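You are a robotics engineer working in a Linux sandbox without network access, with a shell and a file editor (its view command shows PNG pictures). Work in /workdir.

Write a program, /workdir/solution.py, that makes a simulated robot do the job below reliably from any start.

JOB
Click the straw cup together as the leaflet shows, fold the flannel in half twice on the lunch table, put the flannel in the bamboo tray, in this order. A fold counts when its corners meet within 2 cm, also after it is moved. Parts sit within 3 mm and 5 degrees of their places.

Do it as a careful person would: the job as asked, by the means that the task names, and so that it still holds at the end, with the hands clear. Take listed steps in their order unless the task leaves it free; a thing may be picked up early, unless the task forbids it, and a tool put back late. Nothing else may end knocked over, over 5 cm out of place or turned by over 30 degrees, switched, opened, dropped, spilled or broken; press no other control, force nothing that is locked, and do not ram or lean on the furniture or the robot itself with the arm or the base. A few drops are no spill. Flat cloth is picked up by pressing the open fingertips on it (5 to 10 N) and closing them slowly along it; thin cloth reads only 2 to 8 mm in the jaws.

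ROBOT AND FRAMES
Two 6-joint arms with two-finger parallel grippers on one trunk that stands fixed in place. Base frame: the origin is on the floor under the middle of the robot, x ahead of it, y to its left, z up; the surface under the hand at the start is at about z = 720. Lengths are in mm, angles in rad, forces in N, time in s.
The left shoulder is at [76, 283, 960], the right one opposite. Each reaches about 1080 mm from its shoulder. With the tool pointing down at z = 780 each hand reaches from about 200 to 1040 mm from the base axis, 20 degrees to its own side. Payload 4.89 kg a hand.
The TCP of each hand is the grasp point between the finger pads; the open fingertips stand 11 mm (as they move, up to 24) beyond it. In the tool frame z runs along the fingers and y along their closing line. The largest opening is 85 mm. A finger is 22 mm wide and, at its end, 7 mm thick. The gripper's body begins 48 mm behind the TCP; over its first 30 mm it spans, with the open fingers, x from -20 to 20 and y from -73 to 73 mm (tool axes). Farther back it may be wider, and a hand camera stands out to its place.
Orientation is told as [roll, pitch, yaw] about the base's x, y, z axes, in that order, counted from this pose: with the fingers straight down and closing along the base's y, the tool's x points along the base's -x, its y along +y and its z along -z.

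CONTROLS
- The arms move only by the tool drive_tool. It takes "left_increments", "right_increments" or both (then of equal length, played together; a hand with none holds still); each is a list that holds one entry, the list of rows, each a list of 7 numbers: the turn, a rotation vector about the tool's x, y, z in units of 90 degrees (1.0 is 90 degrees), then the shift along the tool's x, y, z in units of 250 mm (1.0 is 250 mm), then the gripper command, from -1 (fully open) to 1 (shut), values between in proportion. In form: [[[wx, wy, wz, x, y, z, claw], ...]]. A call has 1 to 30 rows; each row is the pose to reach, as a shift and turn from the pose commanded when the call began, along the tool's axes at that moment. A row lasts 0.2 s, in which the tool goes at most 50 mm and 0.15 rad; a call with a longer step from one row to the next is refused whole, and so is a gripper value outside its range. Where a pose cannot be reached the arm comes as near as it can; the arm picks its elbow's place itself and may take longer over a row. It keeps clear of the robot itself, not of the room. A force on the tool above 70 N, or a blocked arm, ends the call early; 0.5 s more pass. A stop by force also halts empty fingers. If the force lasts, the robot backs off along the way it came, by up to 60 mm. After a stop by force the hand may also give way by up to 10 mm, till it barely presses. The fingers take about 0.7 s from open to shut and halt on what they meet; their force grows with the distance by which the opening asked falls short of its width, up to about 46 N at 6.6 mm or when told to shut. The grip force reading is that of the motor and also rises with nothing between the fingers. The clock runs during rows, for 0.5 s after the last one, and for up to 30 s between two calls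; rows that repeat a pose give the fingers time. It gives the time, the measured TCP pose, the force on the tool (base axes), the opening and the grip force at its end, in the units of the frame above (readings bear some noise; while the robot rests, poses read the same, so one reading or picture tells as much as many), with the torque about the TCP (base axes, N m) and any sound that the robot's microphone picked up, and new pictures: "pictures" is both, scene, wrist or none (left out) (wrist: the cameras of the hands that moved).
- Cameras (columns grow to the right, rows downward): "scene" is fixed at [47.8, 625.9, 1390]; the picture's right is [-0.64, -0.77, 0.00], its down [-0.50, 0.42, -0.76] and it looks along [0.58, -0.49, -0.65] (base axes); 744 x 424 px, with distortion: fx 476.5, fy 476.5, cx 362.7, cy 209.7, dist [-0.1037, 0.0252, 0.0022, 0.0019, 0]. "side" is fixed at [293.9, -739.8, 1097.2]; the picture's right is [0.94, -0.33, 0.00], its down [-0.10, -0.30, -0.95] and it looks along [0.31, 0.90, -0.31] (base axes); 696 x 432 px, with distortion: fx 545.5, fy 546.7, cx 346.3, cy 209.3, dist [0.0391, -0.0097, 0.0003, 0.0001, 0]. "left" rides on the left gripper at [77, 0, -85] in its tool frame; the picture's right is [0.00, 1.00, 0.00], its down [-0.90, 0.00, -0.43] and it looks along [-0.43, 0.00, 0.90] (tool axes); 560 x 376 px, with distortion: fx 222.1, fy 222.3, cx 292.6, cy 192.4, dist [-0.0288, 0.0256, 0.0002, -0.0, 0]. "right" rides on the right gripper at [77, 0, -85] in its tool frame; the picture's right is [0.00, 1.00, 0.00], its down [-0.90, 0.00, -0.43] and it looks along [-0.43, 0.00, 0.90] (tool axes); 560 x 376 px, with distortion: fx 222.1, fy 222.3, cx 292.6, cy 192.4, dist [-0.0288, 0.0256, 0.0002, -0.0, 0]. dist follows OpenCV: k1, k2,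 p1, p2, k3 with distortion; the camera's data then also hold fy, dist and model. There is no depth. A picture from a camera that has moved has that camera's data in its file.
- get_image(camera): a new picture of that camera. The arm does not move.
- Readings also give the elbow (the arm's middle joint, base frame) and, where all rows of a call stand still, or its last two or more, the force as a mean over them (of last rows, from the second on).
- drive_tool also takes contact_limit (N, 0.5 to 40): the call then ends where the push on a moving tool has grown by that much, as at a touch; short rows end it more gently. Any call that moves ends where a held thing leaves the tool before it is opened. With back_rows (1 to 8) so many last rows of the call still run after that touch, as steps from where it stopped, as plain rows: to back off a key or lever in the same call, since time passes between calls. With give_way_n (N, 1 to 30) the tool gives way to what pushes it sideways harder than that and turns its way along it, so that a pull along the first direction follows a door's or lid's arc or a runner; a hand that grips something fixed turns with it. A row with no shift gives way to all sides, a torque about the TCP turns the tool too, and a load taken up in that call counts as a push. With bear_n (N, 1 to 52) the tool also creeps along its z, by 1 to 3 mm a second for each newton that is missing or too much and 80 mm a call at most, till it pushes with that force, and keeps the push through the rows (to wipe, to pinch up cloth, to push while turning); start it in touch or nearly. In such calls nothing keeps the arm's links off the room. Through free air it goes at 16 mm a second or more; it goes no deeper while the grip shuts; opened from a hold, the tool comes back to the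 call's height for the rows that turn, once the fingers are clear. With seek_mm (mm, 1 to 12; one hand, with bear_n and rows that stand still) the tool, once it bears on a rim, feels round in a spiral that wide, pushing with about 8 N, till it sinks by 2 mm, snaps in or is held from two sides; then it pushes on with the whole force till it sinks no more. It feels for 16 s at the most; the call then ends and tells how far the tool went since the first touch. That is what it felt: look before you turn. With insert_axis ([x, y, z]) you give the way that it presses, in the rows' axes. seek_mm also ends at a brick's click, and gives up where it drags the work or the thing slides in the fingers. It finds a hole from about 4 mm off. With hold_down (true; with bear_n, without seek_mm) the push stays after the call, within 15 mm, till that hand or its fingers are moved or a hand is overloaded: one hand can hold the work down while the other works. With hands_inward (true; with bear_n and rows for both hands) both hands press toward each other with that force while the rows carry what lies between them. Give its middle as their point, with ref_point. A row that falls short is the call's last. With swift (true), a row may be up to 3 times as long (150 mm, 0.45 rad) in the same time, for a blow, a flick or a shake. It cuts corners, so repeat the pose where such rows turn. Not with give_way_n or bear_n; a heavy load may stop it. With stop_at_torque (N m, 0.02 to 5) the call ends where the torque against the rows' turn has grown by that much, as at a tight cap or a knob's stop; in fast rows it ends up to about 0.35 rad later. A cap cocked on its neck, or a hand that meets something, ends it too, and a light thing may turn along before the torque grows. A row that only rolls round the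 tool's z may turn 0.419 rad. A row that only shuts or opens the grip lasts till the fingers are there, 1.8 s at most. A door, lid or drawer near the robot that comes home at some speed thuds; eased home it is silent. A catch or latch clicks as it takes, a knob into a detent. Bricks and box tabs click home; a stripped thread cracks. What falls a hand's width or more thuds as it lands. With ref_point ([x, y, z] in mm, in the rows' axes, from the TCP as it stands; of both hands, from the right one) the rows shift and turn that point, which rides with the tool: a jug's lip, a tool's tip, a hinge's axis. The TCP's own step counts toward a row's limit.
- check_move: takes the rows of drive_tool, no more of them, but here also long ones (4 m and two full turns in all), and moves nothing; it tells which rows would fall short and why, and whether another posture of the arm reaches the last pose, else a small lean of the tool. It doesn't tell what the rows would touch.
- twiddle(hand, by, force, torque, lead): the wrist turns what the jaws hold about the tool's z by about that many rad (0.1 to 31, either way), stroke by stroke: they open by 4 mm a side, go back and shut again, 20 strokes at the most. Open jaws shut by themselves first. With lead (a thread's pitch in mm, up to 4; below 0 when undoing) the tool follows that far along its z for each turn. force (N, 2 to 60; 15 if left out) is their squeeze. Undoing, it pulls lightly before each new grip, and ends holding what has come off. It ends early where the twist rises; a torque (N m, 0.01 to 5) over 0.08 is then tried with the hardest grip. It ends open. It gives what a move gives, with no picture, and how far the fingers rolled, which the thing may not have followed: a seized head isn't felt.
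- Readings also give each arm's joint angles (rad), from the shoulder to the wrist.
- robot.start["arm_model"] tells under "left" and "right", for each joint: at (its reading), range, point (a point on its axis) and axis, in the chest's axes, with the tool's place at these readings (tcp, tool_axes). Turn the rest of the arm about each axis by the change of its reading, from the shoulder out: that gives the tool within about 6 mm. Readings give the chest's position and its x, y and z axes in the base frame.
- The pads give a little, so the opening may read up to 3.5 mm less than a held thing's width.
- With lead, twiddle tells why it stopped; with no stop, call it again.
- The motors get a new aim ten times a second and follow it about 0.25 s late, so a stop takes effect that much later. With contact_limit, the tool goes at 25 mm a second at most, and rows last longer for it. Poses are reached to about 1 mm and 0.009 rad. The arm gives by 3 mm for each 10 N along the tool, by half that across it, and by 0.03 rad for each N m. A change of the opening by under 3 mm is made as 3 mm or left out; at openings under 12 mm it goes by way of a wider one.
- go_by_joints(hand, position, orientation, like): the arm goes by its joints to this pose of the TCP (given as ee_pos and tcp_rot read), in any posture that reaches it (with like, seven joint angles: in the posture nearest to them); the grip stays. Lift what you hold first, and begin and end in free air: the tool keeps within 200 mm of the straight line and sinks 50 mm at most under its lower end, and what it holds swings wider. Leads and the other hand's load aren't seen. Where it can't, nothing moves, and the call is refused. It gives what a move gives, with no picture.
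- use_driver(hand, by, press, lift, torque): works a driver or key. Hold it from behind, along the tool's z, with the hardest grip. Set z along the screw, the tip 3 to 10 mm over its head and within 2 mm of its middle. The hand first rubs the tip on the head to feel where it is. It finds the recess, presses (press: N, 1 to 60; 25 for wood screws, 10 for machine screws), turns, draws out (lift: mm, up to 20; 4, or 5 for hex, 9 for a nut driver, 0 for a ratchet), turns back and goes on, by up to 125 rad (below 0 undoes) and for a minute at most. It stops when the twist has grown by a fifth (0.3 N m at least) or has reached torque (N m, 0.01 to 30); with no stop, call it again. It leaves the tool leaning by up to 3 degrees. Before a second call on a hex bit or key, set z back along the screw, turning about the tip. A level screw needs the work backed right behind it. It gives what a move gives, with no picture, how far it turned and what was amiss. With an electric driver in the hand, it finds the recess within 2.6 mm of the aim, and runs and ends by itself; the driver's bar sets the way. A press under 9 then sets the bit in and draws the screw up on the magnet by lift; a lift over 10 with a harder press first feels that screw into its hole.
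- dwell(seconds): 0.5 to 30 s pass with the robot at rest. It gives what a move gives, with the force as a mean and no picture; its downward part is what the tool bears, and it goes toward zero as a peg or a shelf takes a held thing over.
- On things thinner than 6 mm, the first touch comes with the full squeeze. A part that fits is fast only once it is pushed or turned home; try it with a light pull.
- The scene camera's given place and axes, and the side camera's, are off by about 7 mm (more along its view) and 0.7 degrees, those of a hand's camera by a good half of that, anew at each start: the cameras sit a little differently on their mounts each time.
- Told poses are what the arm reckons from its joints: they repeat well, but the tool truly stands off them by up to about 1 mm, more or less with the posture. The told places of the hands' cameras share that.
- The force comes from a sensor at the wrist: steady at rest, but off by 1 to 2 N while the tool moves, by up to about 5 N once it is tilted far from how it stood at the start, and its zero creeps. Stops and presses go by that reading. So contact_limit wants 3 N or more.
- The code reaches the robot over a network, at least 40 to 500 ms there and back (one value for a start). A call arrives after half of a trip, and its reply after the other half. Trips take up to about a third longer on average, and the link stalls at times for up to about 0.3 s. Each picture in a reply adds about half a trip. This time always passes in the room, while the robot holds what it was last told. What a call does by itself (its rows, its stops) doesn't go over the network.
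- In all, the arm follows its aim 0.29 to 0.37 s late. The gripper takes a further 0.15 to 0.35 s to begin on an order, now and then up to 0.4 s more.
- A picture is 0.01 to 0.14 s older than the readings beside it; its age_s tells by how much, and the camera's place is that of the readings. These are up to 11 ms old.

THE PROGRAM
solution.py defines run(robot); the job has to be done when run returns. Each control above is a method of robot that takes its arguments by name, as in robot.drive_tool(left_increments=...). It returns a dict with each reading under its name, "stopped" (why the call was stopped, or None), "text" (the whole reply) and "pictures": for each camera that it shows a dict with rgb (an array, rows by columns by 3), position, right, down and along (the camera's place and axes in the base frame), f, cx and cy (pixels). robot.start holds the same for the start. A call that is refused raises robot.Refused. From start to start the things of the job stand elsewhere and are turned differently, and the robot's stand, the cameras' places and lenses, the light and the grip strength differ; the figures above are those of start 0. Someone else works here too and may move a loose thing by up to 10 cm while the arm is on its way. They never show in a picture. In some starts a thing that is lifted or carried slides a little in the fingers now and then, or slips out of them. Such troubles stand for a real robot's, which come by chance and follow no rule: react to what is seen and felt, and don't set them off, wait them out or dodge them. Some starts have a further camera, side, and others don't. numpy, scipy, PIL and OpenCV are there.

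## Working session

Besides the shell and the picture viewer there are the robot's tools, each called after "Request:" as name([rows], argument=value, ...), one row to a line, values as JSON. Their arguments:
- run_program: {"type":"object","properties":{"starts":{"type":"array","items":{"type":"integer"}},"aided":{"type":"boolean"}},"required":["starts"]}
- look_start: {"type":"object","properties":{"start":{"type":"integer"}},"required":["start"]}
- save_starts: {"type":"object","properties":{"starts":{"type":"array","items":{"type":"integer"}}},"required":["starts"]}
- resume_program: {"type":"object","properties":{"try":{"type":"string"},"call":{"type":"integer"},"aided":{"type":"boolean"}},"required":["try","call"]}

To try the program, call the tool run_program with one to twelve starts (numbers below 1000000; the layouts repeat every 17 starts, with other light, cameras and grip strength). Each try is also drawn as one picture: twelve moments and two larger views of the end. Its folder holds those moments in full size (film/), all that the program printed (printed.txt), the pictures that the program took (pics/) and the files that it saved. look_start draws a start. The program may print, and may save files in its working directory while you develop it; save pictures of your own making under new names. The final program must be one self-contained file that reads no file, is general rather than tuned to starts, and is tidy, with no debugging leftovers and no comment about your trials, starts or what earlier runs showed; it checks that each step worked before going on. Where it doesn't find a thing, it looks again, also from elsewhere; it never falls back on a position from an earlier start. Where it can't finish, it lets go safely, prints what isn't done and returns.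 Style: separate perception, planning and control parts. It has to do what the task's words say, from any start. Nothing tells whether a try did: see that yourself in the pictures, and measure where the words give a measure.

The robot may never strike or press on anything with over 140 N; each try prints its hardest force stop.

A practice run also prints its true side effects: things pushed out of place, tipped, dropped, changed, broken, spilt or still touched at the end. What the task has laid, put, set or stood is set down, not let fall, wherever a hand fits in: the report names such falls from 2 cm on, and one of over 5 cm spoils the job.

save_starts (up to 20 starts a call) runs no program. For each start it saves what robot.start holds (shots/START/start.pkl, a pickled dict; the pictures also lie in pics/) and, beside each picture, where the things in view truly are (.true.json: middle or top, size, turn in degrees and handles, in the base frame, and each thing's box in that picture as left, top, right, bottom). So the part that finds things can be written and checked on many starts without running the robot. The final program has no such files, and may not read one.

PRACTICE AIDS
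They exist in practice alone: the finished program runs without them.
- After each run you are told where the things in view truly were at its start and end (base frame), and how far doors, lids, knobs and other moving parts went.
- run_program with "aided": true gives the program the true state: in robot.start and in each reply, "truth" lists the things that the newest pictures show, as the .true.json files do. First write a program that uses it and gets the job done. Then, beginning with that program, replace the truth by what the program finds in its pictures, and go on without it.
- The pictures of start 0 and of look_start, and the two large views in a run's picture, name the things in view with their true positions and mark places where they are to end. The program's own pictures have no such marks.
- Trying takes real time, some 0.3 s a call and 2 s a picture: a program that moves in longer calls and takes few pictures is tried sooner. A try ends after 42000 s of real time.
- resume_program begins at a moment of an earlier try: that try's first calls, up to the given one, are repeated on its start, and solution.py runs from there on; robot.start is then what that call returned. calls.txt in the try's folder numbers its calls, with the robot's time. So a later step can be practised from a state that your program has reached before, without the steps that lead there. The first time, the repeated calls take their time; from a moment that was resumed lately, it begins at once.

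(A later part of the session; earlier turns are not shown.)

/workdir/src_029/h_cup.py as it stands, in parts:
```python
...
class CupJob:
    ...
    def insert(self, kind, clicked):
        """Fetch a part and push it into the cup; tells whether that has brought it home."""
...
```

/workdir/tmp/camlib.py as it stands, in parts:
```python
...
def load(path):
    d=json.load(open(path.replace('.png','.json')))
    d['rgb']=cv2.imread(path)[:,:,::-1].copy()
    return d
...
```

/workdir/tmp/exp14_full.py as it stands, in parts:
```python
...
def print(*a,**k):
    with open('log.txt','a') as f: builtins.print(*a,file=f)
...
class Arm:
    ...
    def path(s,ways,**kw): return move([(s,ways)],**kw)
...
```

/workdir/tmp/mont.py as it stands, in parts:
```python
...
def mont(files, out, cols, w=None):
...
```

```bash
cd /workdir; cat src/d_table.py; cat tmp/fs2.py; cat tmp/packs.py; python3 tmp/fs2.py 030
```

```text
# ---------------------------------------------------------------------------
# Perception: table, board, tray and flannel
# ---------------------------------------------------------------------------

Rectangle = namedtuple('Rectangle', 'centre heading corners')
Tip = namedtuple('Tip', 'place inward fault')


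def seen_from_above(view, image, centre, size, step, angle=0):
    """The image laid out on the level of centre (rows along angle), where it is valid, and the places."""
    rows, columns = (np.arange(-s / 2, s / 2 + step / 2, step) for s in size)
    places = centre + rows[:, None, None] * towards(angle) + columns[None, :, None] * towards(angle + 90)
    pixels = view.project(places).astype(np.float32)
    laid_out = cv2.remap(image.astype(np.float32), pixels, None, cv2.INTER_LINEAR)
    valid = cv2.remap(view.clear.astype(np.float32), pixels, None, cv2.INTER_LINEAR) > .99
    return laid_out, valid, places


def find_table_edge(view):
    """x of the table's near edge, where the dark floor meets the light top; or None."""
    light, valid, places = seen_from_above(view, view.value, at((400, view.eye[1]), 0), (500, 700), 1)
    rows = np.flatnonzero(valid.mean(1) > .5)
    if len(rows) < 120:
        return None
    profile = np.array([np.percentile(light[r][valid[r]], 65) for r in rows])
    rise = np.convolve(profile, np.r_[np.ones(50), np.full(6, 9), np.full(6, -9), -np.ones(50)] / 104, 'valid')
    return float(places[rows[np.argmax(rise) + 56], 0, 0]) if rise.max() > .15 else None


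def find_rectangle(views, sides, near, spread):
    """The rectangle with these sides whose edges show best within spread of a place; or None."""
    step, best, best_score = 2.5, None, .42
    half = np.round(np.array(sides) / 2 / step).astype(int)
    size = [2 * spread + 1.2 * max(sides)] * 2
    for angle in np.arange(0, 90 if sides[0] == sides[1] else 180, 2.5):
        strength, seen = np.zeros(2, object), 0
        for view in views:
            tone, valid, places = seen_from_above(view, np.log(view.rgb.mean(2) + .05), near, size, step, angle)
            valid = cv2.erode(valid.astype(np.float32), np.ones((5, 5)))
            slopes = [np.abs(cv2.Sobel(tone, cv2.CV_32F, k, 1 - k)) / 8 for k in (0, 1)]
            for k in (0, 1):
                strength[k] = strength[k] + np.clip((slopes[k] - slopes[1 - k]) / .05, 0, 1) * valid
            seen = seen + valid
        scores = []
        for k in (0, 1):
            box = (int(1.7 * half[1 - k]) | 1, 3)[::1 - 2 * k]
            line = cv2.blur(strength[k], box) / np.maximum(cv2.blur(seen, box), .35)
            scores += [np.roll(line, s * half[k], k) for s in (1, -1)]
        score = np.sqrt(np.clip(scores, 0, 1)).mean(0) ** 2 * (np.linalg.norm(places - near, axis=-1) < spread)
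        if score.max() > best_score:
            centre = places.reshape(-1, 3)[np.argmax(score)]
            corners = [centre + a * sides[0] / 2 * towards(angle) + b * sides[1] / 2 * towards(angle + 90)
                       for a, b in ((1, 1), (-1, 1), (-1, -1), (1, -1))]
            best, best_score = Rectangle(centre, float(angle), np.array(corners)), score.max()
    return best


class Patch:
    """The flannel's outline as seen from above."""

    def __init__(self, border, whole):
        self.border, self.whole = border, whole
        flat = border[:, :2].astype(np.float32)
        moments = cv2.moments(flat)
        self.area = moments['m00']
        self.centre = np.array([moments['m10'] / self.area, moments['m01'] / self.area, 0])
        _, self.extents, angle = cv2.minAreaRect(flat)
        self.heading = wrap(angle, 90)

    def corners(self):
        """Near left, near right, far right and far left corner, from lines through its four sides."""
        tips = [self.border[np.argmax(self.border @ towards(self.heading + a))] for a in (135, -135, -45, 45)]
        lines = []
        for a, b in zip(tips, np.roll(tips, -1, 0)):
            length, way = distance(a, b), unit(b - a)
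            along, off = (self.border - a) @ way, (self.border - a) @ np.cross(Z, way)
            on_side = (along > .08 * length) & (along < .92 * length) & (np.abs(off) < 35)
            if on_side.sum() < 10:
                return np.array(tips)
            dx, dy, x, y = cv2.fitLine(self.border[on_side, :2].astype(np.float32), cv2.DIST_L1, 0, .01, .01).ravel()
            lines.append((dy, -dx, dx * y - dy * x))
        crossings = np.cross(np.roll(lines, 1, 0), lines)
        return crossings / (crossings[:, 2:] + 1e-12) * [1, 1, 0]

    def sides(self):
        """Lengths of the near, right, far and left side."""
        corners = self.corners()
        return np.linalg.norm(np.roll(corners, -1, 0) - corners, axis=1)

    def raggedness(self):
        """How far the outline strays from its four straight sides."""
        corners = self.corners()
        polygon = corners[:, :2].astype(np.float32)
        strays = [abs(cv2.pointPolygonTest(polygon, (float(x), float(y)), True)) for x, y, _ in self.border[::4]]
        return max(max(strays), max(np.linalg.norm(self.border - c, axis=1).min() for c in corners))

    def is_neat(self, folds):
        """Tells whether it is the outline of the whole cloth, folded in half so many times."""
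        share, sides = self.area / CLOTH_SIDE ** 2, self.sides()
        if folds == 0:
            return share > .92 and np.abs(sides - CLOTH_SIDE).max() < 25 and self.raggedness() < 22
        if folds == 1:
            return share < .6 and np.abs(sides - CLOTH_SIDE * np.array([1, .48, 1, .48])).max() < 36
        return .2 < share < .34 and max(self.extents) < .66 * CLOTH_SIDE

    def tips(self, arm_length=40):
        """Pointed places of the outline; a true corner has little fault: straight arms, nearly square."""
        count = len(self.border)
        k = int(arm_length * count / np.linalg.norm(np.diff(self.border, axis=0), axis=1).sum())
        before, after = (unit(np.roll(self.border, shift, 0) - self.border) for shift in (k, -k))
        inward = unit(before + after)
        opening = np.degrees(np.arccos((before * after).sum(1).clip(-1, 1)))
        polygon, found = self.border[:, :2].astype(np.float32), []
        for i in np.argsort(opening)[:(opening < 135).sum()]:
            probe = self.border[i] + 8 * inward[i]
            if (cv2.pointPolygonTest(polygon, (float(probe[0]), float(probe[1])), False) > 0
                    and all(distance(self.border[i], t.place) > 45 for t in found)):
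                bend = sum(np.std((self.border[(i + sign * np.arange(k)) % count] - self.border[i])
                                  @ np.cross(Z, way[i])) for sign, way in ((-1, before), (1, after)))
                found.append(Tip(self.border[i], inward[i], 8 * bend + max(0, abs(opening[i] - 82) - 15)))
        return found

    def hem_length(self, a, b):
        """The shorter way round the outline's hull between two places."""
        hull = cv2.convexHull(self.border[:, :2].astype(np.float32))[:, 0]
        walked = np.r_[0, np.cumsum(np.linalg.norm(np.roll(hull, -1, 0) - hull, axis=1))]
        start, end = (walked[np.argmin(np.linalg.norm(hull - p[:2], axis=1))] for p in (a, b))
        return abs(wrap(end - start, walked[-1]))

    def corner_pairs(self, side):
        """Pairs of tips, those first that may be the two ends of one hem and lie toward a side."""
        def doubt(pair):
            surplus = self.hem_length(pair[0].place, pair[1].place) - CLOTH_SIDE
            return max(2 * surplus, -.25 * surplus) + sum(t.fault - .1 * t.place @ side for t in pair)

        return sorted((pair for pair in combinations(self.tips(), 2)
                       if distance(pair[0].place, pair[1].place) > 90), key=doubt)


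def find_flannel(view, table_edge, level=3.0):
    """The largest patch in the flannel's colour on the table; or None."""
    smooth = cv2.GaussianBlur(view.rgb, (0, 0), .7)
    yellow = (1 - smooth[..., 2] / np.maximum(smooth[..., 1], .02)) * ((view.hue > 15) & (view.hue < 68))
    laid_out, valid, places = seen_from_above(view, yellow * (view.value > .25),
                                              at((table_edge + 225, view.eye[1]), level), (490, 1100), 1)
    core = cv2.erode(((laid_out > .44) & valid).astype(np.uint8), np.ones((15, 15))) > 0
    if core.sum() < 2500:
        return None
    threshold = (np.median(laid_out[core]) + np.median(laid_out[valid & (laid_out < .4) & (laid_out > .05)])) / 2
    mask = cv2.morphologyEx(((laid_out > threshold) & valid).astype(np.uint8), cv2.MORPH_OPEN,
                            cv2.getStructuringElement(cv2.MORPH_ELLIPSE, (7, 7)))
    borders = cv2.findContours(mask, cv2.RETR_EXTERNAL, cv2.CHAIN_APPROX_NONE)[0]
    columns, rows = max(borders, key=cv2.contourArea)[:, 0].T
    at_limit = cv2.erode(valid.astype(np.uint8), np.ones((7, 7)))[rows, columns] == 0
    return Patch(places[rows, columns] * [1, 1, 0], whole=at_limit.sum() < 10)


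import sys,glob,re,numpy as np
for d in sorted(glob.glob(f'/workdir/runs/{sys.argv[1]}_start*')):
    L=open(d+'/log.txt').read().split('\n'); out=[]; stage=None; prev=''; var=''
    for l in L:
        if l.startswith('VAR'): var=re.sub(r"[{}' ]|FIRST_FOLD_|CORNER_","",l[4:])
        m=re.match(r'>> (spread|lay_out|fold_once|fold_again|put_in_tray)',l)
        if l.startswith('>> slide') and stage=='fold_once': out.append('SLIDE')
        if m: stage=m[1].replace('lay_out','spread'); out.append('\n   '+stage[:6]+':'); first=True
        if not stage: continue
        if l.startswith('<< feel'): out.append('f'+'/'.join(f'{float(x):.0f}' for x in re.findall(r'-?\d+\.\d+',l)))
        if l.startswith('<< pinch'): out.append('g'+re.search(r' g([\d.]+)/',prev)[1])
        if l.startswith('!! ') and not l.startswith('!! pinch'): out.append('!!'+l.split(':')[-1][-22:])
        if re.match(r'   [\d.]+ [lr] n',l): prev=l
        if l.startswith('<< observe'): obs=l
        if l.startswith('   CLOTH seen'):
            C=np.array(eval(re.search(r'\[\[.*?\]\]',l)[0])); top=re.search(r'top ([\d.]+)',l)[1]; op=re.search(r'open ([\d.]+)',l)[1]
            sides=re.search(r'sides (\[.*?\]) rag (\d+)',obs); s=str([int(x) for x in eval(sides[1])]).replace(' ','')+'r'+sides[2]
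            if stage=='spread':
                c0=C.mean(0); idx=[int(np.argmax((C-c0)@d)) for d in ([1,1,0],[1,-1,0],[-1,-1,0],[-1,1,0])]
                if int(sys.argv[1])<23: idx=idx[::-1]
            else: C=C[idx]
            if stage=='spread' or float(op)>.8: out.append(f'({op} y{C[:,1].mean():.0f} t{top[:-2]}'+(f' {s}' if float(op)>.8 else '')+')')
            elif stage=='fold_once': out.append(f'g{C[3,0]-C[0,0]:.0f},{C[2,0]-C[1,0]:.0f} s{C[0,1]-C[3,1]:.0f},{C[1,1]-C[2,1]:.0f} t{top[:-2]} {s}')
            elif stage=='put_in_tray' and first and int(sys.argv[1])<24: first=False
            else:
                c=np.array(eval(re.search(r' c (\[.*?\])',l)[1])); n=C[:,:2].mean(0)-c; a=np.arctan2(n[1],n[0])-np.radians(135)
                D=(C[[0,1,2],:2]-C[3,:2])@np.array([[np.cos(a),-np.sin(a)],[np.sin(a),np.cos(a)]])*[-1,1]
                out.append(f"MAX {l.split('max ')[1]} {str(D.round().astype(int).tolist()).replace(' ','')} z{str(C[[3,0,1,2],2].astype(int).tolist()).replace(' ','')} t{top[:-2]} {s}")
    print(d.split('/')[-1],var,' '.join(out))
import sys,glob,json,re,cv2,numpy as np
sys.path.insert(0,'/workdir/tmp'); from mont import mont
ims=[]
def top(f,c,half,z,px=1.6):
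    j=json.load(open(f[:-4]+'.json')); im=cv2.imread(f)
    R=np.column_stack([j['right'],j['down'],j['along']]); p=np.array(j['position'])
    r=np.arange(half[0],-half[0],-1/px); q=np.arange(half[1],-half[1],-1/px)
    P=np.stack(np.broadcast_arrays(c[0]+r[:,None],c[1]+q[None,:],720.+z),-1)
    L=(P-p)@R; K=np.array([[j['f'],0,j['cx']],[0,j.get('fy',j['f']),j['cy']],[0,0,1]])
    uv=cv2.projectPoints(L.reshape(-1,3),np.zeros(3),np.zeros(3),K,np.array(j['dist'],float))[0].reshape(L.shape[0],L.shape[1],2).astype(np.float32)
    return cv2.remap(im,uv,None,cv2.INTER_CUBIC)
for d in sorted(glob.glob(f'/workdir/runs/{sys.argv[1]}_start*')):
    pics=sorted(glob.glob(d+'/pics/*_right.png')); got={}
    flat=max(int(f.split('/')[-1][:3]) for f in pics if json.load(open(f[:-4]+'.json'))['position'][2]>1120)
    for f in pics[-6:]:
        j=json.load(open(f[:-4]+'.json')); h=round(j['position'][2]-720,-1)
        if j['position'][1]>-200 and (h==330 and 300 not in got or h==300 and 330 in got and 300 not in got) and int(f.split('/')[-1][:3])>flat: got[h]=f
    L=open(d+'/log.txt').read(); 
    cs=[(float(m[1]),eval(m[2])) for m in re.finditer(r'CLOTH seen .*open ([\d.]+) top [\d.]+ c (\[.*?\])',L[L.rindex('>> fold_once'):])]
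    c1=next(c for o,c in cs if .4<o<.6); c2=next(c for o,c in cs if o<.33)
    if len(got)<2: continue
    im=np.hstack([top(got[330],c1,(100,170),8),top(got[300],c2,(100,105),15)])
    im=np.clip((im.astype(float)-60)*1.4,0,255).astype(np.uint8)
    cv2.putText(im,d[-3:],(5,20),0,.7,(255,0,0),2); ims.append(im)
mont(ims,'/workdir/tmp/m.png',2)
030_start170 23.0 
   spread: (0.38 y217 t55) (0.38 y67 t50) f4/-0 g4.7 f4/0 g5.8 (1.0 y68 t13 [296,298,298,298]r10) 
   fold_o: f5/1 f5/0 g3.2 g-1,10 s-4,24 t22 [297,148,300,145]r7 
   fold_a: f7/0 g6.8 MAX 13 [[1,-4],[0,9],[0,-3]] z[3,8,10,25] t38 [163,153,142,145]r7 
   put_in: f14/-0 g11.9 MAX 17 [[-3,-1],[-9,11],[-2,-4]] z[8,13,17,28] t38 [141,144,155,161]r11
030_start171 23.0 
   spread: (0.38 y217 t55) (0.41 y65 t49) f4/-0 g4.9 f4/-0 g5.6 (1.0 y45 t12 [298,298,292,298]r8) 
   fold_o: f5/-0 f4/-0 g2.4 g-9,5 s-3,21 t21 [295,145,299,146]r6 
   fold_a: f7/-0 g7.7 MAX 12 [[-9,0],[3,0],[0,0]] z[3,8,11,23] t39 [147,152,147,145]r6 
   put_in: f13/-0 g11.2 MAX 12 [[-6,9],[-1,4],[4,5]] z[8,8,17,22] t38 [154,152,154,153]r8
030_start172 23.0 
   spread: (0.35 y164 t54) (0.42 y1 t49) f4/-0 g4.0 f4/-0 g3.6 (1.0 y10 t10 [294,297,298,303]r6) 
   fold_o: f5/-0 f5/-0 g2.8 g0,-3 s-12,28 t25 [289,144,300,146]r4 
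   fold_a: f6/-0 g6.8 MAX 11 [[5,-7],[1,-11],[3,-6]] z[3,10,16,25] t38 [135,158,150,144]r7 
   put_in: f14/-1 g12.0 MAX 12 [[0,-7],[-5,-10],[8,-7]] z[8,14,19,22] t40 [167,151,149,143]r5
030_start174 8 
   spread: (0.38 y117 t55) (0.39 y-36 t51) f4/-0 g5.1 f3/-1 g5.1 (1.0 y-10 t12 [297,300,298,297]r11) 
   fold_o: SLIDE (1.0 y-27 t10 [299,300,300,295]r9) f4/-1 f5/-0 g2.7 g-4,0 s-7,23 t26 [292,146,302,143]r4 
   fold_a: f7/-1 g6.8 MAX 18 [[-2,-7],[-7,5],[-3,-13]] z[3,9,16,26] t36 [161,146,141,150]r9 
   put_in: f14/-1 g11.9 MAX 29 [[-3,-3],[-17,6],[0,-17]] z[8,16,20,30] t37 [144,156,161,157]r19
030_start176 23.0 
   spread: (0.37 y216 t55) (0.4 y68 t50) f6/-1 g4.8 f4/-1 g6.0 (1.0 y73 t11 [295,301,300,294]r8) 
   fold_o: f4/-1 f4/-1 g2.4 g-7,4 s-4,25 t30 [296,141,303,147]r14 
   fold_a: f7/-1 g6.8 MAX 19 [[-7,-1],[-5,10],[-5,-9]] z[3,9,12,31] t36 [164,143,146,148]r10 
   put_in: f14/-1 g10.8 MAX 24 [[-5,4],[-10,19],[-2,-4]] z[8,12,17,27] t37 [143,153,157,168]r12
030_start177 23.0 
   spread: (0.34 y49 t56) (0.36 y-105 t53) f10/-0 g4.8 f4/-0 g6.4 (0.81 y-94 t30 [252,281,236,303]r30) 
   spread: (0.81 y-94 t30 [250,278,234,300]r31) (0.72 y-121 t34) (0.68 y-129 t36) f4/-1 g6.4 f15/15 g5.2 !!ot between the fingers (0.28 y-214 t57) 
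   spread: (0.28 y-214 t57) (0.26 y-110 t55) f18/-0 g12.0 f17/13 g7.2 (0.5 y-143 t53) 
   spread: (0.5 y-143 t53) (0.36 y-118 t48) (0.41 y-81 t43) f4/-0 g6.0 f15/16 g2.9 (0.89 y-88 t38 [296,303,251,278]r17) 
   spread: (0.89 y-88 t38 [294,300,248,275]r18) f4/-0 g4.8 f8/4 g4.0 (0.95 y-68 t24 [295,287,290,291]r9) 
   fold_o: f4/-0 f4/-0 g4.0 g1,-3 s-13,21 t40 [281,151,293,148]r8 
   fold_a: f7/-0 g7.2 MAX 12 [[1,-12],[-2,-11],[2,-7]] z[8,14,20,30] t50 [138,165,144,146]r9 
   put_in: f17/4 f19/4 f19/4 !! get down to the table MAX 11 [[1,-11],[-2,-10],[4,-6]] z[8,14,20,29] t49 [135,163,143,146]r9 !! is nowhere to be seen !! is nowhere to be seen MAX 11 [[1,-11],[-2,-10],[4,-6]] z[8,14,20,29] t49 [135,163,143,146]r10 !! is nowhere to be seen !! is nowhere to be seen !! is nowhere to be seen
030_start178 8 
   spread: (0.38 y266 t55) (0.4 y108 t51) f4/-0 g3.5 f4/-0 g5.2 (1.0 y101 t12 [293,297,297,299]r8) 
   fold_o: SLIDE (1.0 y112 t10 [300,291,298,298]r7) f4/0 f5/-0 g2.3 g1,3 s-5,14 t28 [293,145,301,146]r6 
   fold_a: f8/-0 g8.1 MAX 36 [[2,-4],[-1,32],[13,5]] z[3,8,3,19] t34 [166,143,157,152]r11 
   put_in: f15/-0 g11.6 MAX 37 [[3,-6],[-3,31],[14,2]] z[8,13,8,13] t36 [155,161,161,185]r23
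030_start179 8 
   spread: (0.38 y67 t55) (0.42 y-84 t51) f4/-1 g3.6 f3/-1 g6.4 (1.0 y-109 t11 [296,292,294,301]r9) 
   fold_o: SLIDE (1.0 y-84 t10 [300,289,300,299]r10) f4/-1 f4/-1 g4.0 g3,-2 s-8,27 t35 [292,143,296,145]r7 
   fold_a: f6/-1 g6.8 MAX 25 [[3,-8],[-9,5],[1,-17]] z[3,8,12,25] t43 [163,151,140,151]r14 
   put_in: f14/-0 g12.0 MAX 31 [[4,1],[-12,12],[8,-12]] z[8,19,17,27] t36 [158,145,146,158]r18
030_start180 8 
   spread: (0.37 y164 t55) (0.4 y17 t50) f5/1 g3.6 f4/-0 g4.1 (1.0 y-13 t13 [294,297,298,300]r7) 
   fold_o: SLIDE (1.0 y10 t10 [300,291,301,300]r6) f5/-0 f6/1 g2.7 g-6,-11 s-11,20 t27 [286,148,301,146]r8 
   fold_a: f7/-0 g10.0 MAX 27 [[-2,-8],[-16,4],[2,-16]] z[3,17,16,28] t43 [160,148,144,155]r12 
   put_in: f13/-1 g10.9 MAX 32 [[-6,-1],[-24,7],[0,-14]] z[8,22,17,24] t41 [166,153,142,158]r15
030_start182 23.0 
   spread: (0.37 y268 t55) (0.39 y113 t51) f4/-0 g4.8 f3/-1 g4.8 (1.0 y84 t11 [295,298,296,297]r8) 
   fold_o: SLIDE (1.0 y110 t9 [301,292,300,297]r6) f4/-1 f5/-0 g2.7 g-3,5 s-10,18 t24 [294,143,297,146]r7 
   fold_a: f6/-1 g7.7 MAX 29 [[0,-6],[-5,15],[-1,-14]] z[3,10,6,24] t40 [165,146,150,138]r11 
   put_in: f14/-1 g12.8 MAX 39 [[4,0],[-5,21],[10,-16]] z[8,14,8,25] t40 [169,150,148,146]r17
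030_start184 23.0 
   spread: (0.36 y117 t55) (0.37 y-42 t54) f4/-1 g4.3 f4/-1 g6.2 (1.0 y-55 t12 [294,297,295,298]r8) 
   fold_o: f4/-0 f4/-1 g2.7 g1,5 s-12,21 t25 [291,142,294,147]r9 
   fold_a: f7/-0 g7.4 MAX 26 [[4,-9],[5,17],[10,2]] z[3,7,4,22] t42 [162,144,158,152]r13 
   put_in: f14/-1 g11.7 MAX 29 [[14,-5],[17,21],[29,5]] z[8,8,8,17] t38 [159,153,171,156]r13
030_start186 8 
   spread: (0.38 y117 t55) (0.42 y-27 t50) f4/-1 g3.9 f4/-0 g4.8 (1.0 y-18 t11 [295,299,297,296]r8) 
   fold_o: f4/-0 f4/-0 g3.2 g1,8 s-5,29 t27 [298,146,299,146]r8 
   fold_a: f7/-0 g6.9 MAX 13 [[5,-4],[7,0],[-1,7]] z[3,6,11,25] t43 [138,156,156,143]r6 
   put_in: f14/-1 g9.2 MAX 15 [[5,-4],[12,-2],[4,10]] z[3,7,11,17] t42 [142,159,152,144]r6 f13/-1 g12.0 !!ft hand does not reach MAX 15 [[2,-1],[11,0],[12,9]] z[3,8,11,15] t40 [150,165,159,154]r5 f14/-1 g12.0 MAX 11 [[-10,-3],[-7,-2],[-7,8]] z[8,13,18,22] t44 [162,162,159,150]r5
```

```bash
cd /workdir; python3 tmp/packs.py 030; grep -H REAL runs/029_*/log.txt runs/030_*/log.txt; nproc; python3 -c "import mujoco" ; ls runs | head -80 | tr '\n' ' '
```

```text
runs/029_start153/log.txt:REAL 2774
runs/029_start154/log.txt:REAL 3371
runs/029_start155/log.txt:REAL 2596
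runs/029_start156/log.txt:REAL 2565
runs/029_start158/log.txt:REAL 2678
runs/029_start159/log.txt:REAL 2616
runs/029_start164/log.txt:REAL 2660
runs/029_start165/log.txt:REAL 3955
runs/029_start166/log.txt:REAL 2767
runs/029_start167/log.txt:REAL 3335
runs/029_start168/log.txt:REAL 2530
runs/029_start169/log.txt:REAL 2519
runs/030_start170/log.txt:REAL 3978
runs/030_start171/log.txt:REAL 4069
runs/030_start172/log.txt:REAL 4242
runs/030_start174/log.txt:REAL 4842
runs/030_start176/log.txt:REAL 6841
runs/030_start177/log.txt:REAL 9734
runs/030_start178/log.txt:REAL 4075
runs/030_start179/log.txt:REAL 4209
runs/030_start180/log.txt:REAL 4627
runs/030_start182/log.txt:REAL 5306
runs/030_start184/log.txt:REAL 4619
runs/030_start186/log.txt:REAL 5168
2
002_start0 003_start0 004_start0 004_start1 004_start13 004_start9 005_start111 005_start128 005_start26 005_start43 005_start60 005_start77 005_start9 005_start94 006_start0 006_start10 006_start12 006_start13 006_start15 006_start16 006_start2 006_start3 006_start5 006_start6 006_start7 006_start8 007_start6 008_start0 008_start1 008_start10 008_start11 008_start2 008_start3 008_start4 008_start5 008_start6 008_start7 008_start8 008_start9 009_start0 009_start10 009_start11 009_start13 009_start2 009_start3 009_start4 009_start5 009_start6 009_start7 009_start8 009_start9 010_start0 010_start10 010_start11 010_start13 010_start2 010_start3 010_start4 010_start5 010_start6 010_start7 010_start8 010_start9 011_start0 011_start10 011_start11 011_start13 011_start2 011_start3 011_start4 011_start5 011_start6 011_start7 011_start8 011_start9 012_start0 012_start10 012_start11 012_start13 012_start2 
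```

View /workdir/tmp/m.png

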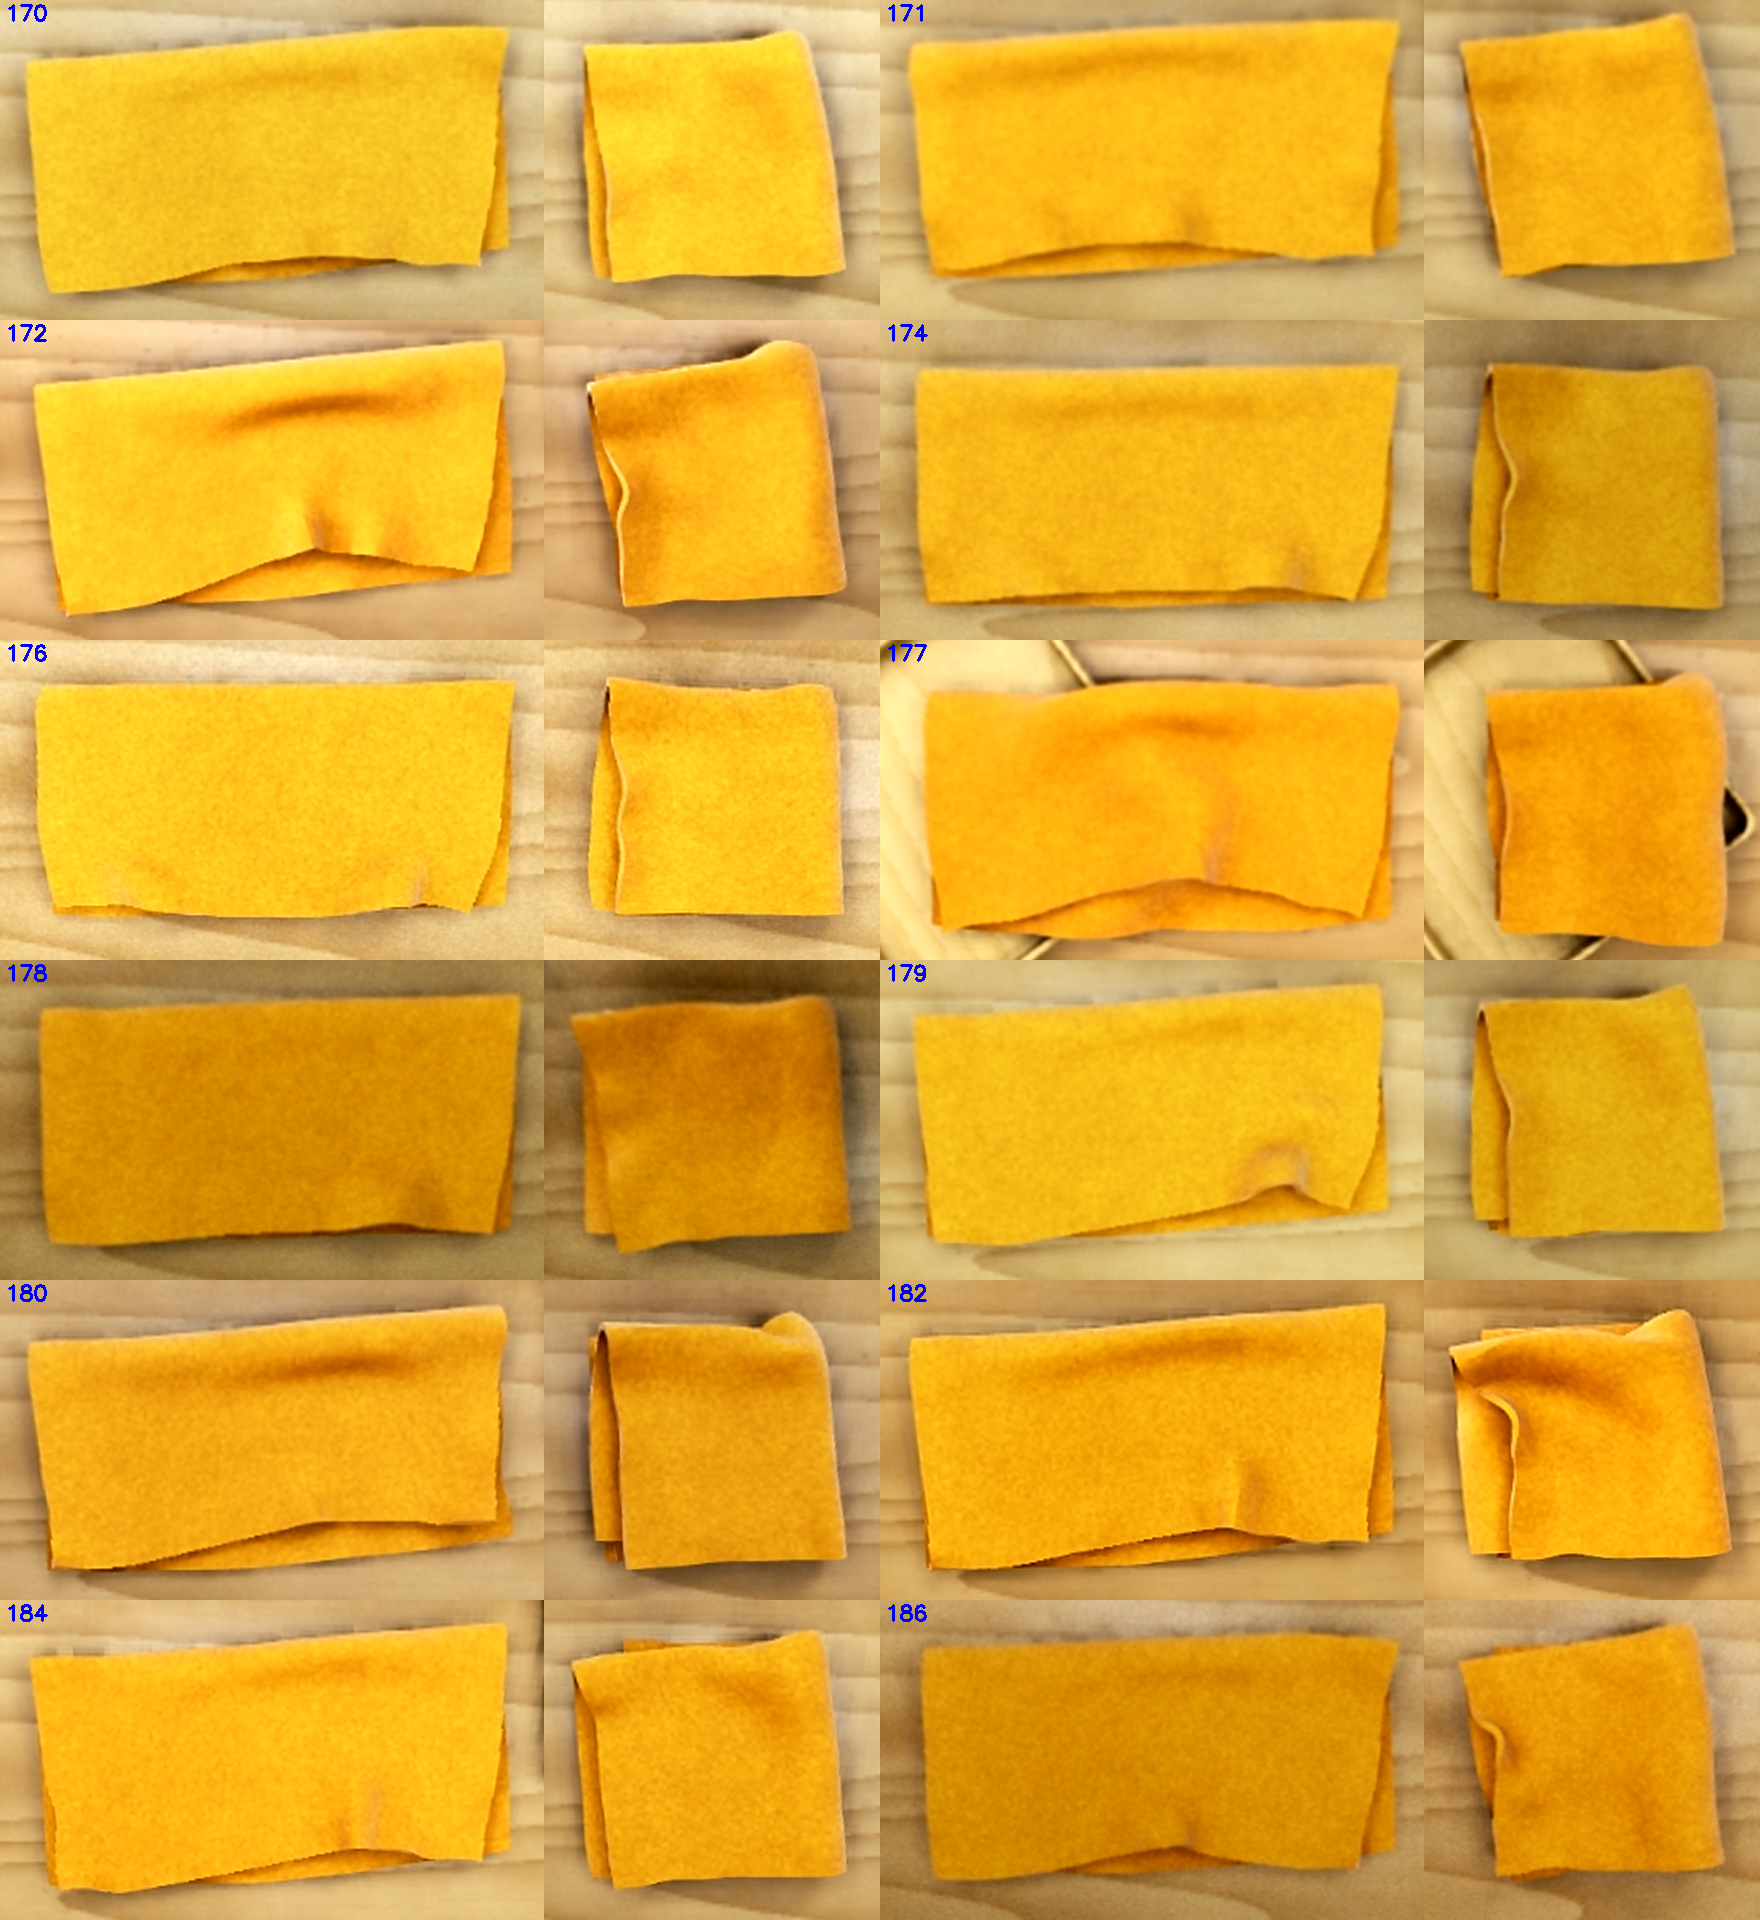

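```bash
cd /workdir; grep -n -E "^(>>|<<|!!)|CLOTH" runs/030_start177/log.txt | sed -n '/>> lay_out/,$p' | cut -c1-230 | head -90; ls runs/030_start177/pics | tail -30 | tr '\n' ' '
```

```text
514:>> lay_out
515:>> observe left [648.0, 42.8, 0.0]
518:<< find_flannel . Patch(whole True area 0.322 c [648.0, 52.0] hd 6.5 sides [97.0, 266.0, 36.0, 262.0] rag 87 corners [[522.0, 58.0], [533.0, -38.0], [788.0, 39.0], [783.0, 75.0]])
519:<< observe  Patch(whole True area 0.322 c [648.0, 52.0] hd 6.5 sides [97.0, 266.0, 36.0, 262.0] rag 87 corners [[522.0, 58.0], [533.0, -38.0], [788.0, 39.0], [783.0, 75.0]])
520:   CLOTH seen [[523.0, 43.0, 9.0], [632.0, -13.0, 3.0], [795.0, 11.0, 4.0], [627.0, 156.0, 8.0]] open 0.34 top 56.0 c [646.0, 39.0] max 274
521:>> corners_to_lift
522:>> slide left [647.6, 52.4, 0.0] [578.0, -112.2, 0.0] -45.00
527:>> observe left [603.0, -112.2, 0.0]
529:<< find_flannel . Patch(whole False area 0.338 c [586.0, -110.0] hd 19.3 sides [107.0, 209.0, 236.0, 218.0] rag 30 corners [[430.0, -77.0], [514.0, -144.0], [705.0, -228.0], [636.0, -2.0]])
531:<< find_flannel . Patch(whole True area 0.338 c [586.0, -109.0] hd -24.5 sides [81.0, 236.0, 161.0, 209.0] rag 45 corners [[471.0, -36.0], [466.0, -116.0], [678.0, -220.0], [678.0, -59.0]])
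532:<< observe  Patch(whole True area 0.338 c [586.0, -109.0] hd -24.5 sides [81.0, 236.0, 161.0, 209.0] rag 45 corners [[471.0, -36.0], [466.0, -116.0], [678.0, -220.0], [678.0, -59.0]])
533:   CLOTH seen [[484.0, -41.0, 3.0], [518.0, -141.0, 3.0], [670.0, -234.0, 5.0], [630.0, -3.0, 4.0]] open 0.36 top 53.0 c [570.0, -117.0] max 268
534:<< corners_to_lift  (Tip([668.0, -235.0] 102 f22), Tip([628.0, -8.0] -114 f9))
536:>> pinch . 9
538:>> feel_heights right .
543:<< feel_heights  (9.75, -0.26)
547:<< pinch  9.75
548:>> pinch . 9
550:>> feel_heights left .
555:<< feel_heights  (4.15, -0.36)
559:<< pinch  4.15
568:>> lies_neatly 0
569:>> observe right [643.0, -97.2, 0.0] 3 420
572:<< find_flannel . Patch(whole True area 0.819 c [652.0, -95.0] hd -3.8 sides [252.0, 281.0, 236.0, 303.0] rag 30 corners [[499.0, 36.0], [510.0, -216.0], [791.0, -220.0], [801.0, 15.0]])
573:<< observe  Patch(whole True area 0.819 c [652.0, -95.0] hd -3.8 sides [252.0, 281.0, 236.0, 303.0] rag 30 corners [[499.0, 36.0], [510.0, -216.0], [791.0, -220.0], [801.0, 15.0]])
574:   CLOTH seen [[506.0, 34.0, 3.0], [590.0, -179.0, 3.0], [792.0, -238.0, 15.0], [797.0, 5.0, 10.0]] open 0.81 top 30.0 c [657.0, -110.0] max 395
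575:<< lies_neatly  False
576:>> lay_out
577:>> observe left [652.4, -95.3, 0.0]
580:<< find_flannel . Patch(whole True area 0.806 c [652.0, -97.0] hd -3.6 sides [250.0, 278.0, 234.0, 300.0] rag 31 corners [[500.0, 32.0], [511.0, -217.0], [789.0, -221.0], [800.0, 13.0]])
581:<< observe  Patch(whole True area 0.806 c [652.0, -97.0] hd -3.6 sides [250.0, 278.0, 234.0, 300.0] rag 31 corners [[500.0, 32.0], [511.0, -217.0], [789.0, -221.0], [800.0, 13.0]])
582:   CLOTH seen [[506.0, 34.0, 3.0], [590.0, -179.0, 3.0], [792.0, -238.0, 15.0], [797.0, 5.0, 10.0]] open 0.81 top 30.0 c [657.0, -110.0] max 395
583:>> corners_to_lift
584:>> slide left [652.4, -97.0, 0.0] [578.0, -112.2, 0.0] -45.00
589:>> observe left [603.0, -112.2, 0.0]
591:<< find_flannel . Patch(whole False area 0.714 c [587.0, -111.0] hd -26.7 sides [261.0, 251.0, 198.0, 300.0] rag 30 corners [[513.0, 78.0], [426.0, -168.0], [655.0, -269.0], [755.0, -98.0]])
593:<< find_flannel . Patch(whole True area 0.713 c [587.0, -111.0] hd -27.0 sides [260.0, 248.0, 200.0, 302.0] rag 29 corners [[513.0, 78.0], [426.0, -167.0], [652.0, -270.0], [757.0, -99.0]])
594:<< observe  Patch(whole True area 0.713 c [587.0, -111.0] hd -27.0 sides [260.0, 248.0, 200.0, 302.0] rag 29 corners [[513.0, 78.0], [426.0, -167.0], [652.0, -270.0], [757.0, -99.0]])
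595:   CLOTH seen [[518.0, 65.0, 3.0], [514.0, -167.0, 3.0], [662.0, -280.0, 20.0], [753.0, -101.0, 10.0]] open 0.72 top 34.0 c [587.0, -128.0] max 374
596:>> slide left [587.3, -111.3, 0.0] [578.0, -112.2, 0.0] -45.00
601:>> observe left [603.0, -112.2, 0.0]
603:<< find_flannel . Patch(whole False area 0.670 c [579.0, -110.0] hd 36.3 sides [262.0, 169.0, 295.0, 251.0] rag 31 corners [[418.0, -98.0], [605.0, -280.0], [728.0, -164.0], [582.0, 93.0]])
605:<< find_flannel . Patch(whole True area 0.671 c [579.0, -110.0] hd 36.5 sides [256.0, 168.0, 300.0, 269.0] rag 35 corners [[411.0, -114.0], [607.0, -279.0], [729.0, -165.0], [580.0, 95.0]])
606:<< observe  Patch(whole True area 0.671 c [579.0, -110.0] hd 36.5 sides [256.0, 168.0, 300.0, 269.0] rag 35 corners [[411.0, -114.0], [607.0, -279.0], [729.0, -165.0], [580.0, 95.0]])
607:   CLOTH seen [[583.0, 76.0, 3.0], [493.0, -139.0, 3.0], [608.0, -282.0, 22.0], [730.0, -171.0, 11.0]] open 0.68 top 36.0 c [575.0, -126.0] max 359
608:<< corners_to_lift  (Tip([730.0, -172.0] 167 f16), Tip([583.0, 71.0] -98 f7))
610:>> pinch . 9
612:>> feel_heights right .
617:<< feel_heights  (3.85, -0.76)
621:<< pinch  3.85
622:>> pinch . 9
624:>> feel_heights left .
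629:<< feel_heights  (14.85, 15.18)
633:<< pinch  14.85
640:!! lay_out: the flannel is not between the fingers
641:>> let_go
644:>> let_go
650:>> lies_neatly 0
651:>> observe right [643.0, -97.2, 0.0] 3 420
654:<< find_flannel . Patch(whole False area 0.273 c [538.0, -247.0] hd -20.7 sides [170.0, 98.0, 183.0, 142.0] rag 46 corners [[471.0, -168.0], [470.0, -338.0], [565.0, -359.0], [613.0, -182.0]])
656:<< find_flannel . Patch(whole True area 0.262 c [539.0, -244.0] hd -17.4 sides [115.0, 110.0, 270.0, 195.0] rag 60 corners [[473.0, -205.0], [466.0, -321.0], [568.0, -359.0], [636.0, -98.0]])
657:<< observe  Patch(whole True area 0.262 c [539.0, -244.0] hd -17.4 sides [115.0, 110.0, 270.0, 195.0] rag 60 corners [[473.0, -205.0], [466.0, -321.0], [568.0, -359.0], [636.0, -98.0]])
658:   CLOTH seen [[573.0, -141.0, 3.0], [511.0, -217.0, 3.0], [596.0, -285.0, 11.0], [481.0, -213.0, 31.0]] open 0.28 top 57.0 c [538.0, -249.0] max 146
659:<< lies_neatly  False
660:>> lay_out
661:>> observe left [539.1, -243.6, 0.0]
664:<< find_flannel . Patch(whole True area 0.262 c [540.0, -247.0] hd -16.0 sides [119.0, 110.0, 259.0, 186.0] rag 52 corners [[474.0, -207.0], [466.0, -326.0], [571.0, -359.0], [631.0, -107.0]])
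665:<< observe  Patch(whole True area 0.262 c [540.0, -247.0] hd -16.0 sides [119.0, 110.0, 259.0, 186.0] rag 52 corners [[474.0, -207.0], [466.0, -326.0], [571.0, -359.0], [631.0, -107.0]])
666:   CLOTH seen [[573.0, -141.0, 3.0], [511.0, -217.0, 3.0], [596.0, -285.0, 11.0], [481.0, -213.0, 31.0]] open 0.28 top 57.0 c [538.0, -249.0] max 146
667:>> corners_to_lift
668:>> slide left [540.0, -246.8, 0.0] [578.0, -112.2, 0.0] 20.52
673:>> observe left [603.0, -112.2, 0.0]
675:<< find_flannel . Patch(whole True area 0.244 c [569.0, -133.0] hd -14.0 sides [137.0, 110.0, 226.0, 143.0] rag 28 corners [[504.0, -75.0], [505.0, -211.0], [612.0, -240.0], [633.0, -15.0]])
676:<< observe  Patch(whole True area 0.244 c [569.0, -133.0] hd -14.0 sides [137.0, 110.0, 226.0, 143.0] rag 28 corners [[504.0, -75.0], [505.0, -211.0], [612.0, -240.0], [633.0, -15.0]])
677:   CLOTH seen [[579.0, -69.0, 3.0], [541.0, -102.0, 3.0], [633.0, -170.0, 3.0], [509.0, -97.0, 28.0]] open 0.26 top 55.0 c [569.0, -135.0] max 144
678:<< corners_to_lift  (Tip([521.0, -217.0] 52 f45), Tip([614.0, -35.0] -124 f20))
680:>> pinch . 9
682:>> feel_heights right .
687:<< feel_heights  (17.55, -0.27)
691:<< pinch  17.55
692:>> pinch . 9
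694:>> feel_heights left .
699:<< feel_heights  (16.55, 13.33)
703:<< pinch  16.55
712:>> lies_neatly 0
713:>> observe right [643.0, -97.2, 0.0] 3 420
716:<< find_flannel . Patch(whole True area 0.502 c [735.0, -147.0] hd 8.5 sides [115.0, 253.0, 390.0, 216.0] rag 62 corners [[642.0, -102.0], [619.0, -214.0], [850.0, -318.0], [779.0, 66.0]])
717:<< observe  Patch(whole True area 0.502 c [735.0, -147.0] hd 8.5 sides [115.0, 253.0, 390.0, 216.0] rag 62 corners [[642.0, -102.0], [619.0, -214.0], [850.0, -318.0], [779.0, 66.0]])
718:   CLOTH seen [[749.0, 26.0, 8.0], [624.0, -229.0, 3.0], [691.0, -269.0, 3.0], [800.0, -101.0, 26.0]] open 0.5 top 53.0 c [745.0, -159.0] max 301
719:<< lies_neatly  False
419_left.json 419_left.png 444_right.json 444_right.png 461_right.json 461_right.png 474_right.json 474_right.png 476_left.json 476_left.png 477_left.json 477_left.png 478_left.json 478_left.png 497_left.json 497_left.png 498_left.json 498_left.png 499_left.json 499_left.png 500_left.json 500_left.png 501_left.json 501_left.png 502_left.json 502_left.png 503_left.json 503_left.png 504_left.json 504_left.png 
```

```bash
cd /workdir; cat src/e_plan.py | sed -n 1,120p; cat tmp/mont.py
```

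```text
# ---------------------------------------------------------------------------
# Planning: where things are, and how the hand gets at them
# ---------------------------------------------------------------------------

Way = namedtuple('Way', 'place axes opening', defaults=(None, None, None))


class Scene:
    """What is known of the table."""

    def __init__(self):
        self.edge = None        # x of the table's near edge
        self.board = None
        self.stand = None       # foot of the straw's stand
        self.handles = 0.0      # heading of the holder's handles
        self.bodies = {}        # by kind, wherever they were last seen
        self.in_cup = []        # kinds that have been fitted

    def may_hold_a_part(self, place):
        left_end = self.board.corners[:, 1].max() + 230 if self.board else 300
        return self.edge < place[0] < self.edge + 445 and -850 < place[1] < left_end

    def inset(self, points):
        """How far these points lie inside the board's outline."""
        local = (np.atleast_2d(points) - self.board.centre) @ turn(Z, self.board.heading)
        return (np.array(BOARD_SIDES) / 2 - np.abs(local[:, :2])).min(1)

    def level(self, points):
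        """Height of the table or the board under these points."""
        return BOARD_THICKNESS * (self.inset(points) > -3)

    def sure_level(self, body):
        """Height of what a part stands on, or None near the board's edge."""
        inset = self.inset(body.middle)[0]
        return BOARD_THICKNESS if inset > 18 else 0.0 if inset < -18 - body.kind.radius else None

    def move_board(self, board):
        if self.stand is not None:
            spin = turn(Z, wrap(board.heading - self.board.heading, 180))
            self.stand = at(board.centre + spin @ (self.stand - self.board.centre), 0)
        self.board = board

    def place_cup(self, place):
        for kind in [HOLDER] + self.in_cup:
            self.bodies[kind] = Body(kind, at(place, kind.seat), Z)

    def board_edge(self):
        corners = self.board.corners
        return np.vstack([np.linspace(a, b, 70) for a, b in zip(corners, np.roll(corners, -1, 0))])

    def obstacles(self, *without):
        points = [body.surface() for kind, body in self.bodies.items() if kind not in without]
        if HOLDER in self.bodies and HOLDER not in without:
            points += [handle_points(self.bodies[HOLDER], self.handles + a) for a in (-7, 0, 7)]
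        if self.stand is not None:
            points.append([self.stand + 10 * towards(a) + STAND_TOP * Z for a in range(0, 360, 30)])
        return np.vstack(points)

    @property
    def cup(self):
        return self.bodies[HOLDER].foot

    @property
    def cup_face(self):
        """The part by which the cup is best known from above."""
        return next((kind for kind in (LID, LINER) if kind in self.in_cup), HOLDER)

    @property
    def cup_top(self):
        return max([HANDLE_TOP] + [kind.seat + kind.height for kind in self.in_cup])

    @property
    def free_spot(self):
        """A place beside the board that is free once the holder has left it."""
        return np.array([self.edge + 210, self.board.corners[:, 1].max() + 100, 0])

    @property
    def cloth_line(self):
        """y of the middle of the free strip between the board and the tray."""
        return self.board.corners[:, 1].max() + 197


def attitude(axes, azimuth):
    """Tool axes as a lean (rotation vector) and a yaw within half a turn of the azimuth."""
    lean = unit(np.cross(-Z, axes[:, 2])) * np.radians(angle_between(-Z, axes[:, 2]))
    upright = Rotation.from_rotvec(-lean).as_matrix() @ axes
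    return lean, azimuth + wrap(heading(-upright[:, 0]) - azimuth)


def nearest_yaw(closing_line, wanted):
    """The yaw nearest to the wanted one at which the fingers close along a line."""
    return wanted + wrap(heading(closing_line) - 90 - wanted, 180)


def overreach(way, base):
    """How much too far from the arm's base a pose lies."""
    wrist = way.place - WRIST_LENGTH * way.axes[:, 2] - at(base, SHOULDER_LEVEL)
    return max(0.0, np.hypot(*wrist[:2]) - np.sqrt(max(WRIST_REACH ** 2 - wrist[2] ** 2, 0)))


def within_reach(way, base):
    return way._replace(place=way.place + overreach(way, base) * unit(base - at(way.place, 0)))


def camera_above(place, height, yaw):
    return Way(at(place, height) - pointing_down(yaw) @ CAMERA_PLACE, pointing_down(yaw), WIDE_OPEN)


def camera_on(place, height, base):
    """The pose that shows a place clear of the fingers, from as nearly above as the arm reaches."""
    eye = at(base + unit(at(place, 0) - base) * min(distance(place, base), 750), height)
    ray = at(place, 0) - eye
    axes = turn(np.cross(-Z, ray), angle_between(-Z, ray)) @ leaned(pointing_down(0), X, 8)
    return Way(eye - axes @ CAMERA_PLACE, axes, WIDE_OPEN)


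def clearance(scene, obstacles, place, axes, gap):
    """Room around the hand; room above the table or the board counts fourfold."""
    boxes = hand_boxes(gap)
    local = (obstacles - place) @ axes
import sys, cv2, numpy as np
def mont(files, out, cols, w=None):
    ims=[cv2.imread(f) if isinstance(f,str) else f for f in files]
    ims=[i for i in ims if i is not None]
    W=w or max(i.shape[1] for i in ims)
    ims=[cv2.resize(i,(W,int(i.shape[0]*W/i.shape[1])),interpolation=cv2.INTER_AREA if W<i.shape[1] else cv2.INTER_CUBIC) for i in ims]
    H=max(i.shape[0] for i in ims)
    rows=(len(ims)+cols-1)//cols
    M=np.zeros((rows*H,cols*W,3),np.uint8)
    for k,i in enumerate(ims):
        M[(k//cols)*H:(k//cols)*H+i.shape[0],(k%cols)*W:(k%cols+1)*W]=i
    cv2.imwrite(out,M)
if __name__=='__main__':
    mont(sys.argv[4:],sys.argv[1],int(sys.argv[2]),int(sys.argv[3]) or None)
```

```bash
cd /workdir; P=runs/030_start177/pics; ls $P/*.png | sed 's/.*\///' | awk -F_ '$1>250' | tr '\n' ' '; F=$(ls $P/*.png | awk -F/ '{split($NF,a,"_"); if (a[1]>250) print}'); python3 - <<'E'
import glob,sys,json
sys.path.insert(0,'/workdir/tmp'); from mont import mont
import cv2
fs=sorted(glob.glob('/workdir/runs/030_start177/pics/*.png'))
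hi=[f for f in fs if json.load(open(f[:-4]+'.json'))['position'][2]>1060]
print([f.split('/')[-1] for f in hi])
ims=[]
for f in hi[-34:-10]:
    im=cv2.imread(f); cv2.putText(im,f.split('/')[-1],(5,20),0,.7,(255,0,0),2); ims.append(im)
mont(ims,'/workdir/tmp/m.png',4,480)
E
```

```text
267_right.png 269_left.png 275_left.png 276_left.png 301_right.png 303_left.png 308_left.png 309_left.png 315_left.png 316_left.png 347_right.png 348_right.png 350_left.png 355_left.png 380_right.png 382_left.png 387_left.png 393_left.png 417_right.png 419_left.png 444_right.png 461_right.png 474_right.png 476_left.png 477_left.png 478_left.png 497_left.png 498_left.png 499_left.png 500_left.png 501_left.png 502_left.png 503_left.png 504_left.png ['000_left.png', '000_right.png', '000_scene.png', '000_side.png', '002_right.png', '003_right.png', '005_right.png', '098_right.png', '100_right.png', '101_right.png', '102_right.png', '103_right.png', '187_right.png', '269_left.png', '275_left.png', '276_left.png', '301_right.png', '303_left.png', '308_left.png', '309_left.png', '315_left.png', '316_left.png', '347_right.png', '348_right.png', '350_left.png', '355_left.png', '380_right.png', '382_left.png', '387_left.png', '393_left.png', '417_right.png', '419_left.png', '444_right.png', '476_left.png', '477_left.png', '478_left.png', '498_left.png', '499_left.png', '500_left.png', '502_left.png', '503_left.png', '504_left.png']
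```

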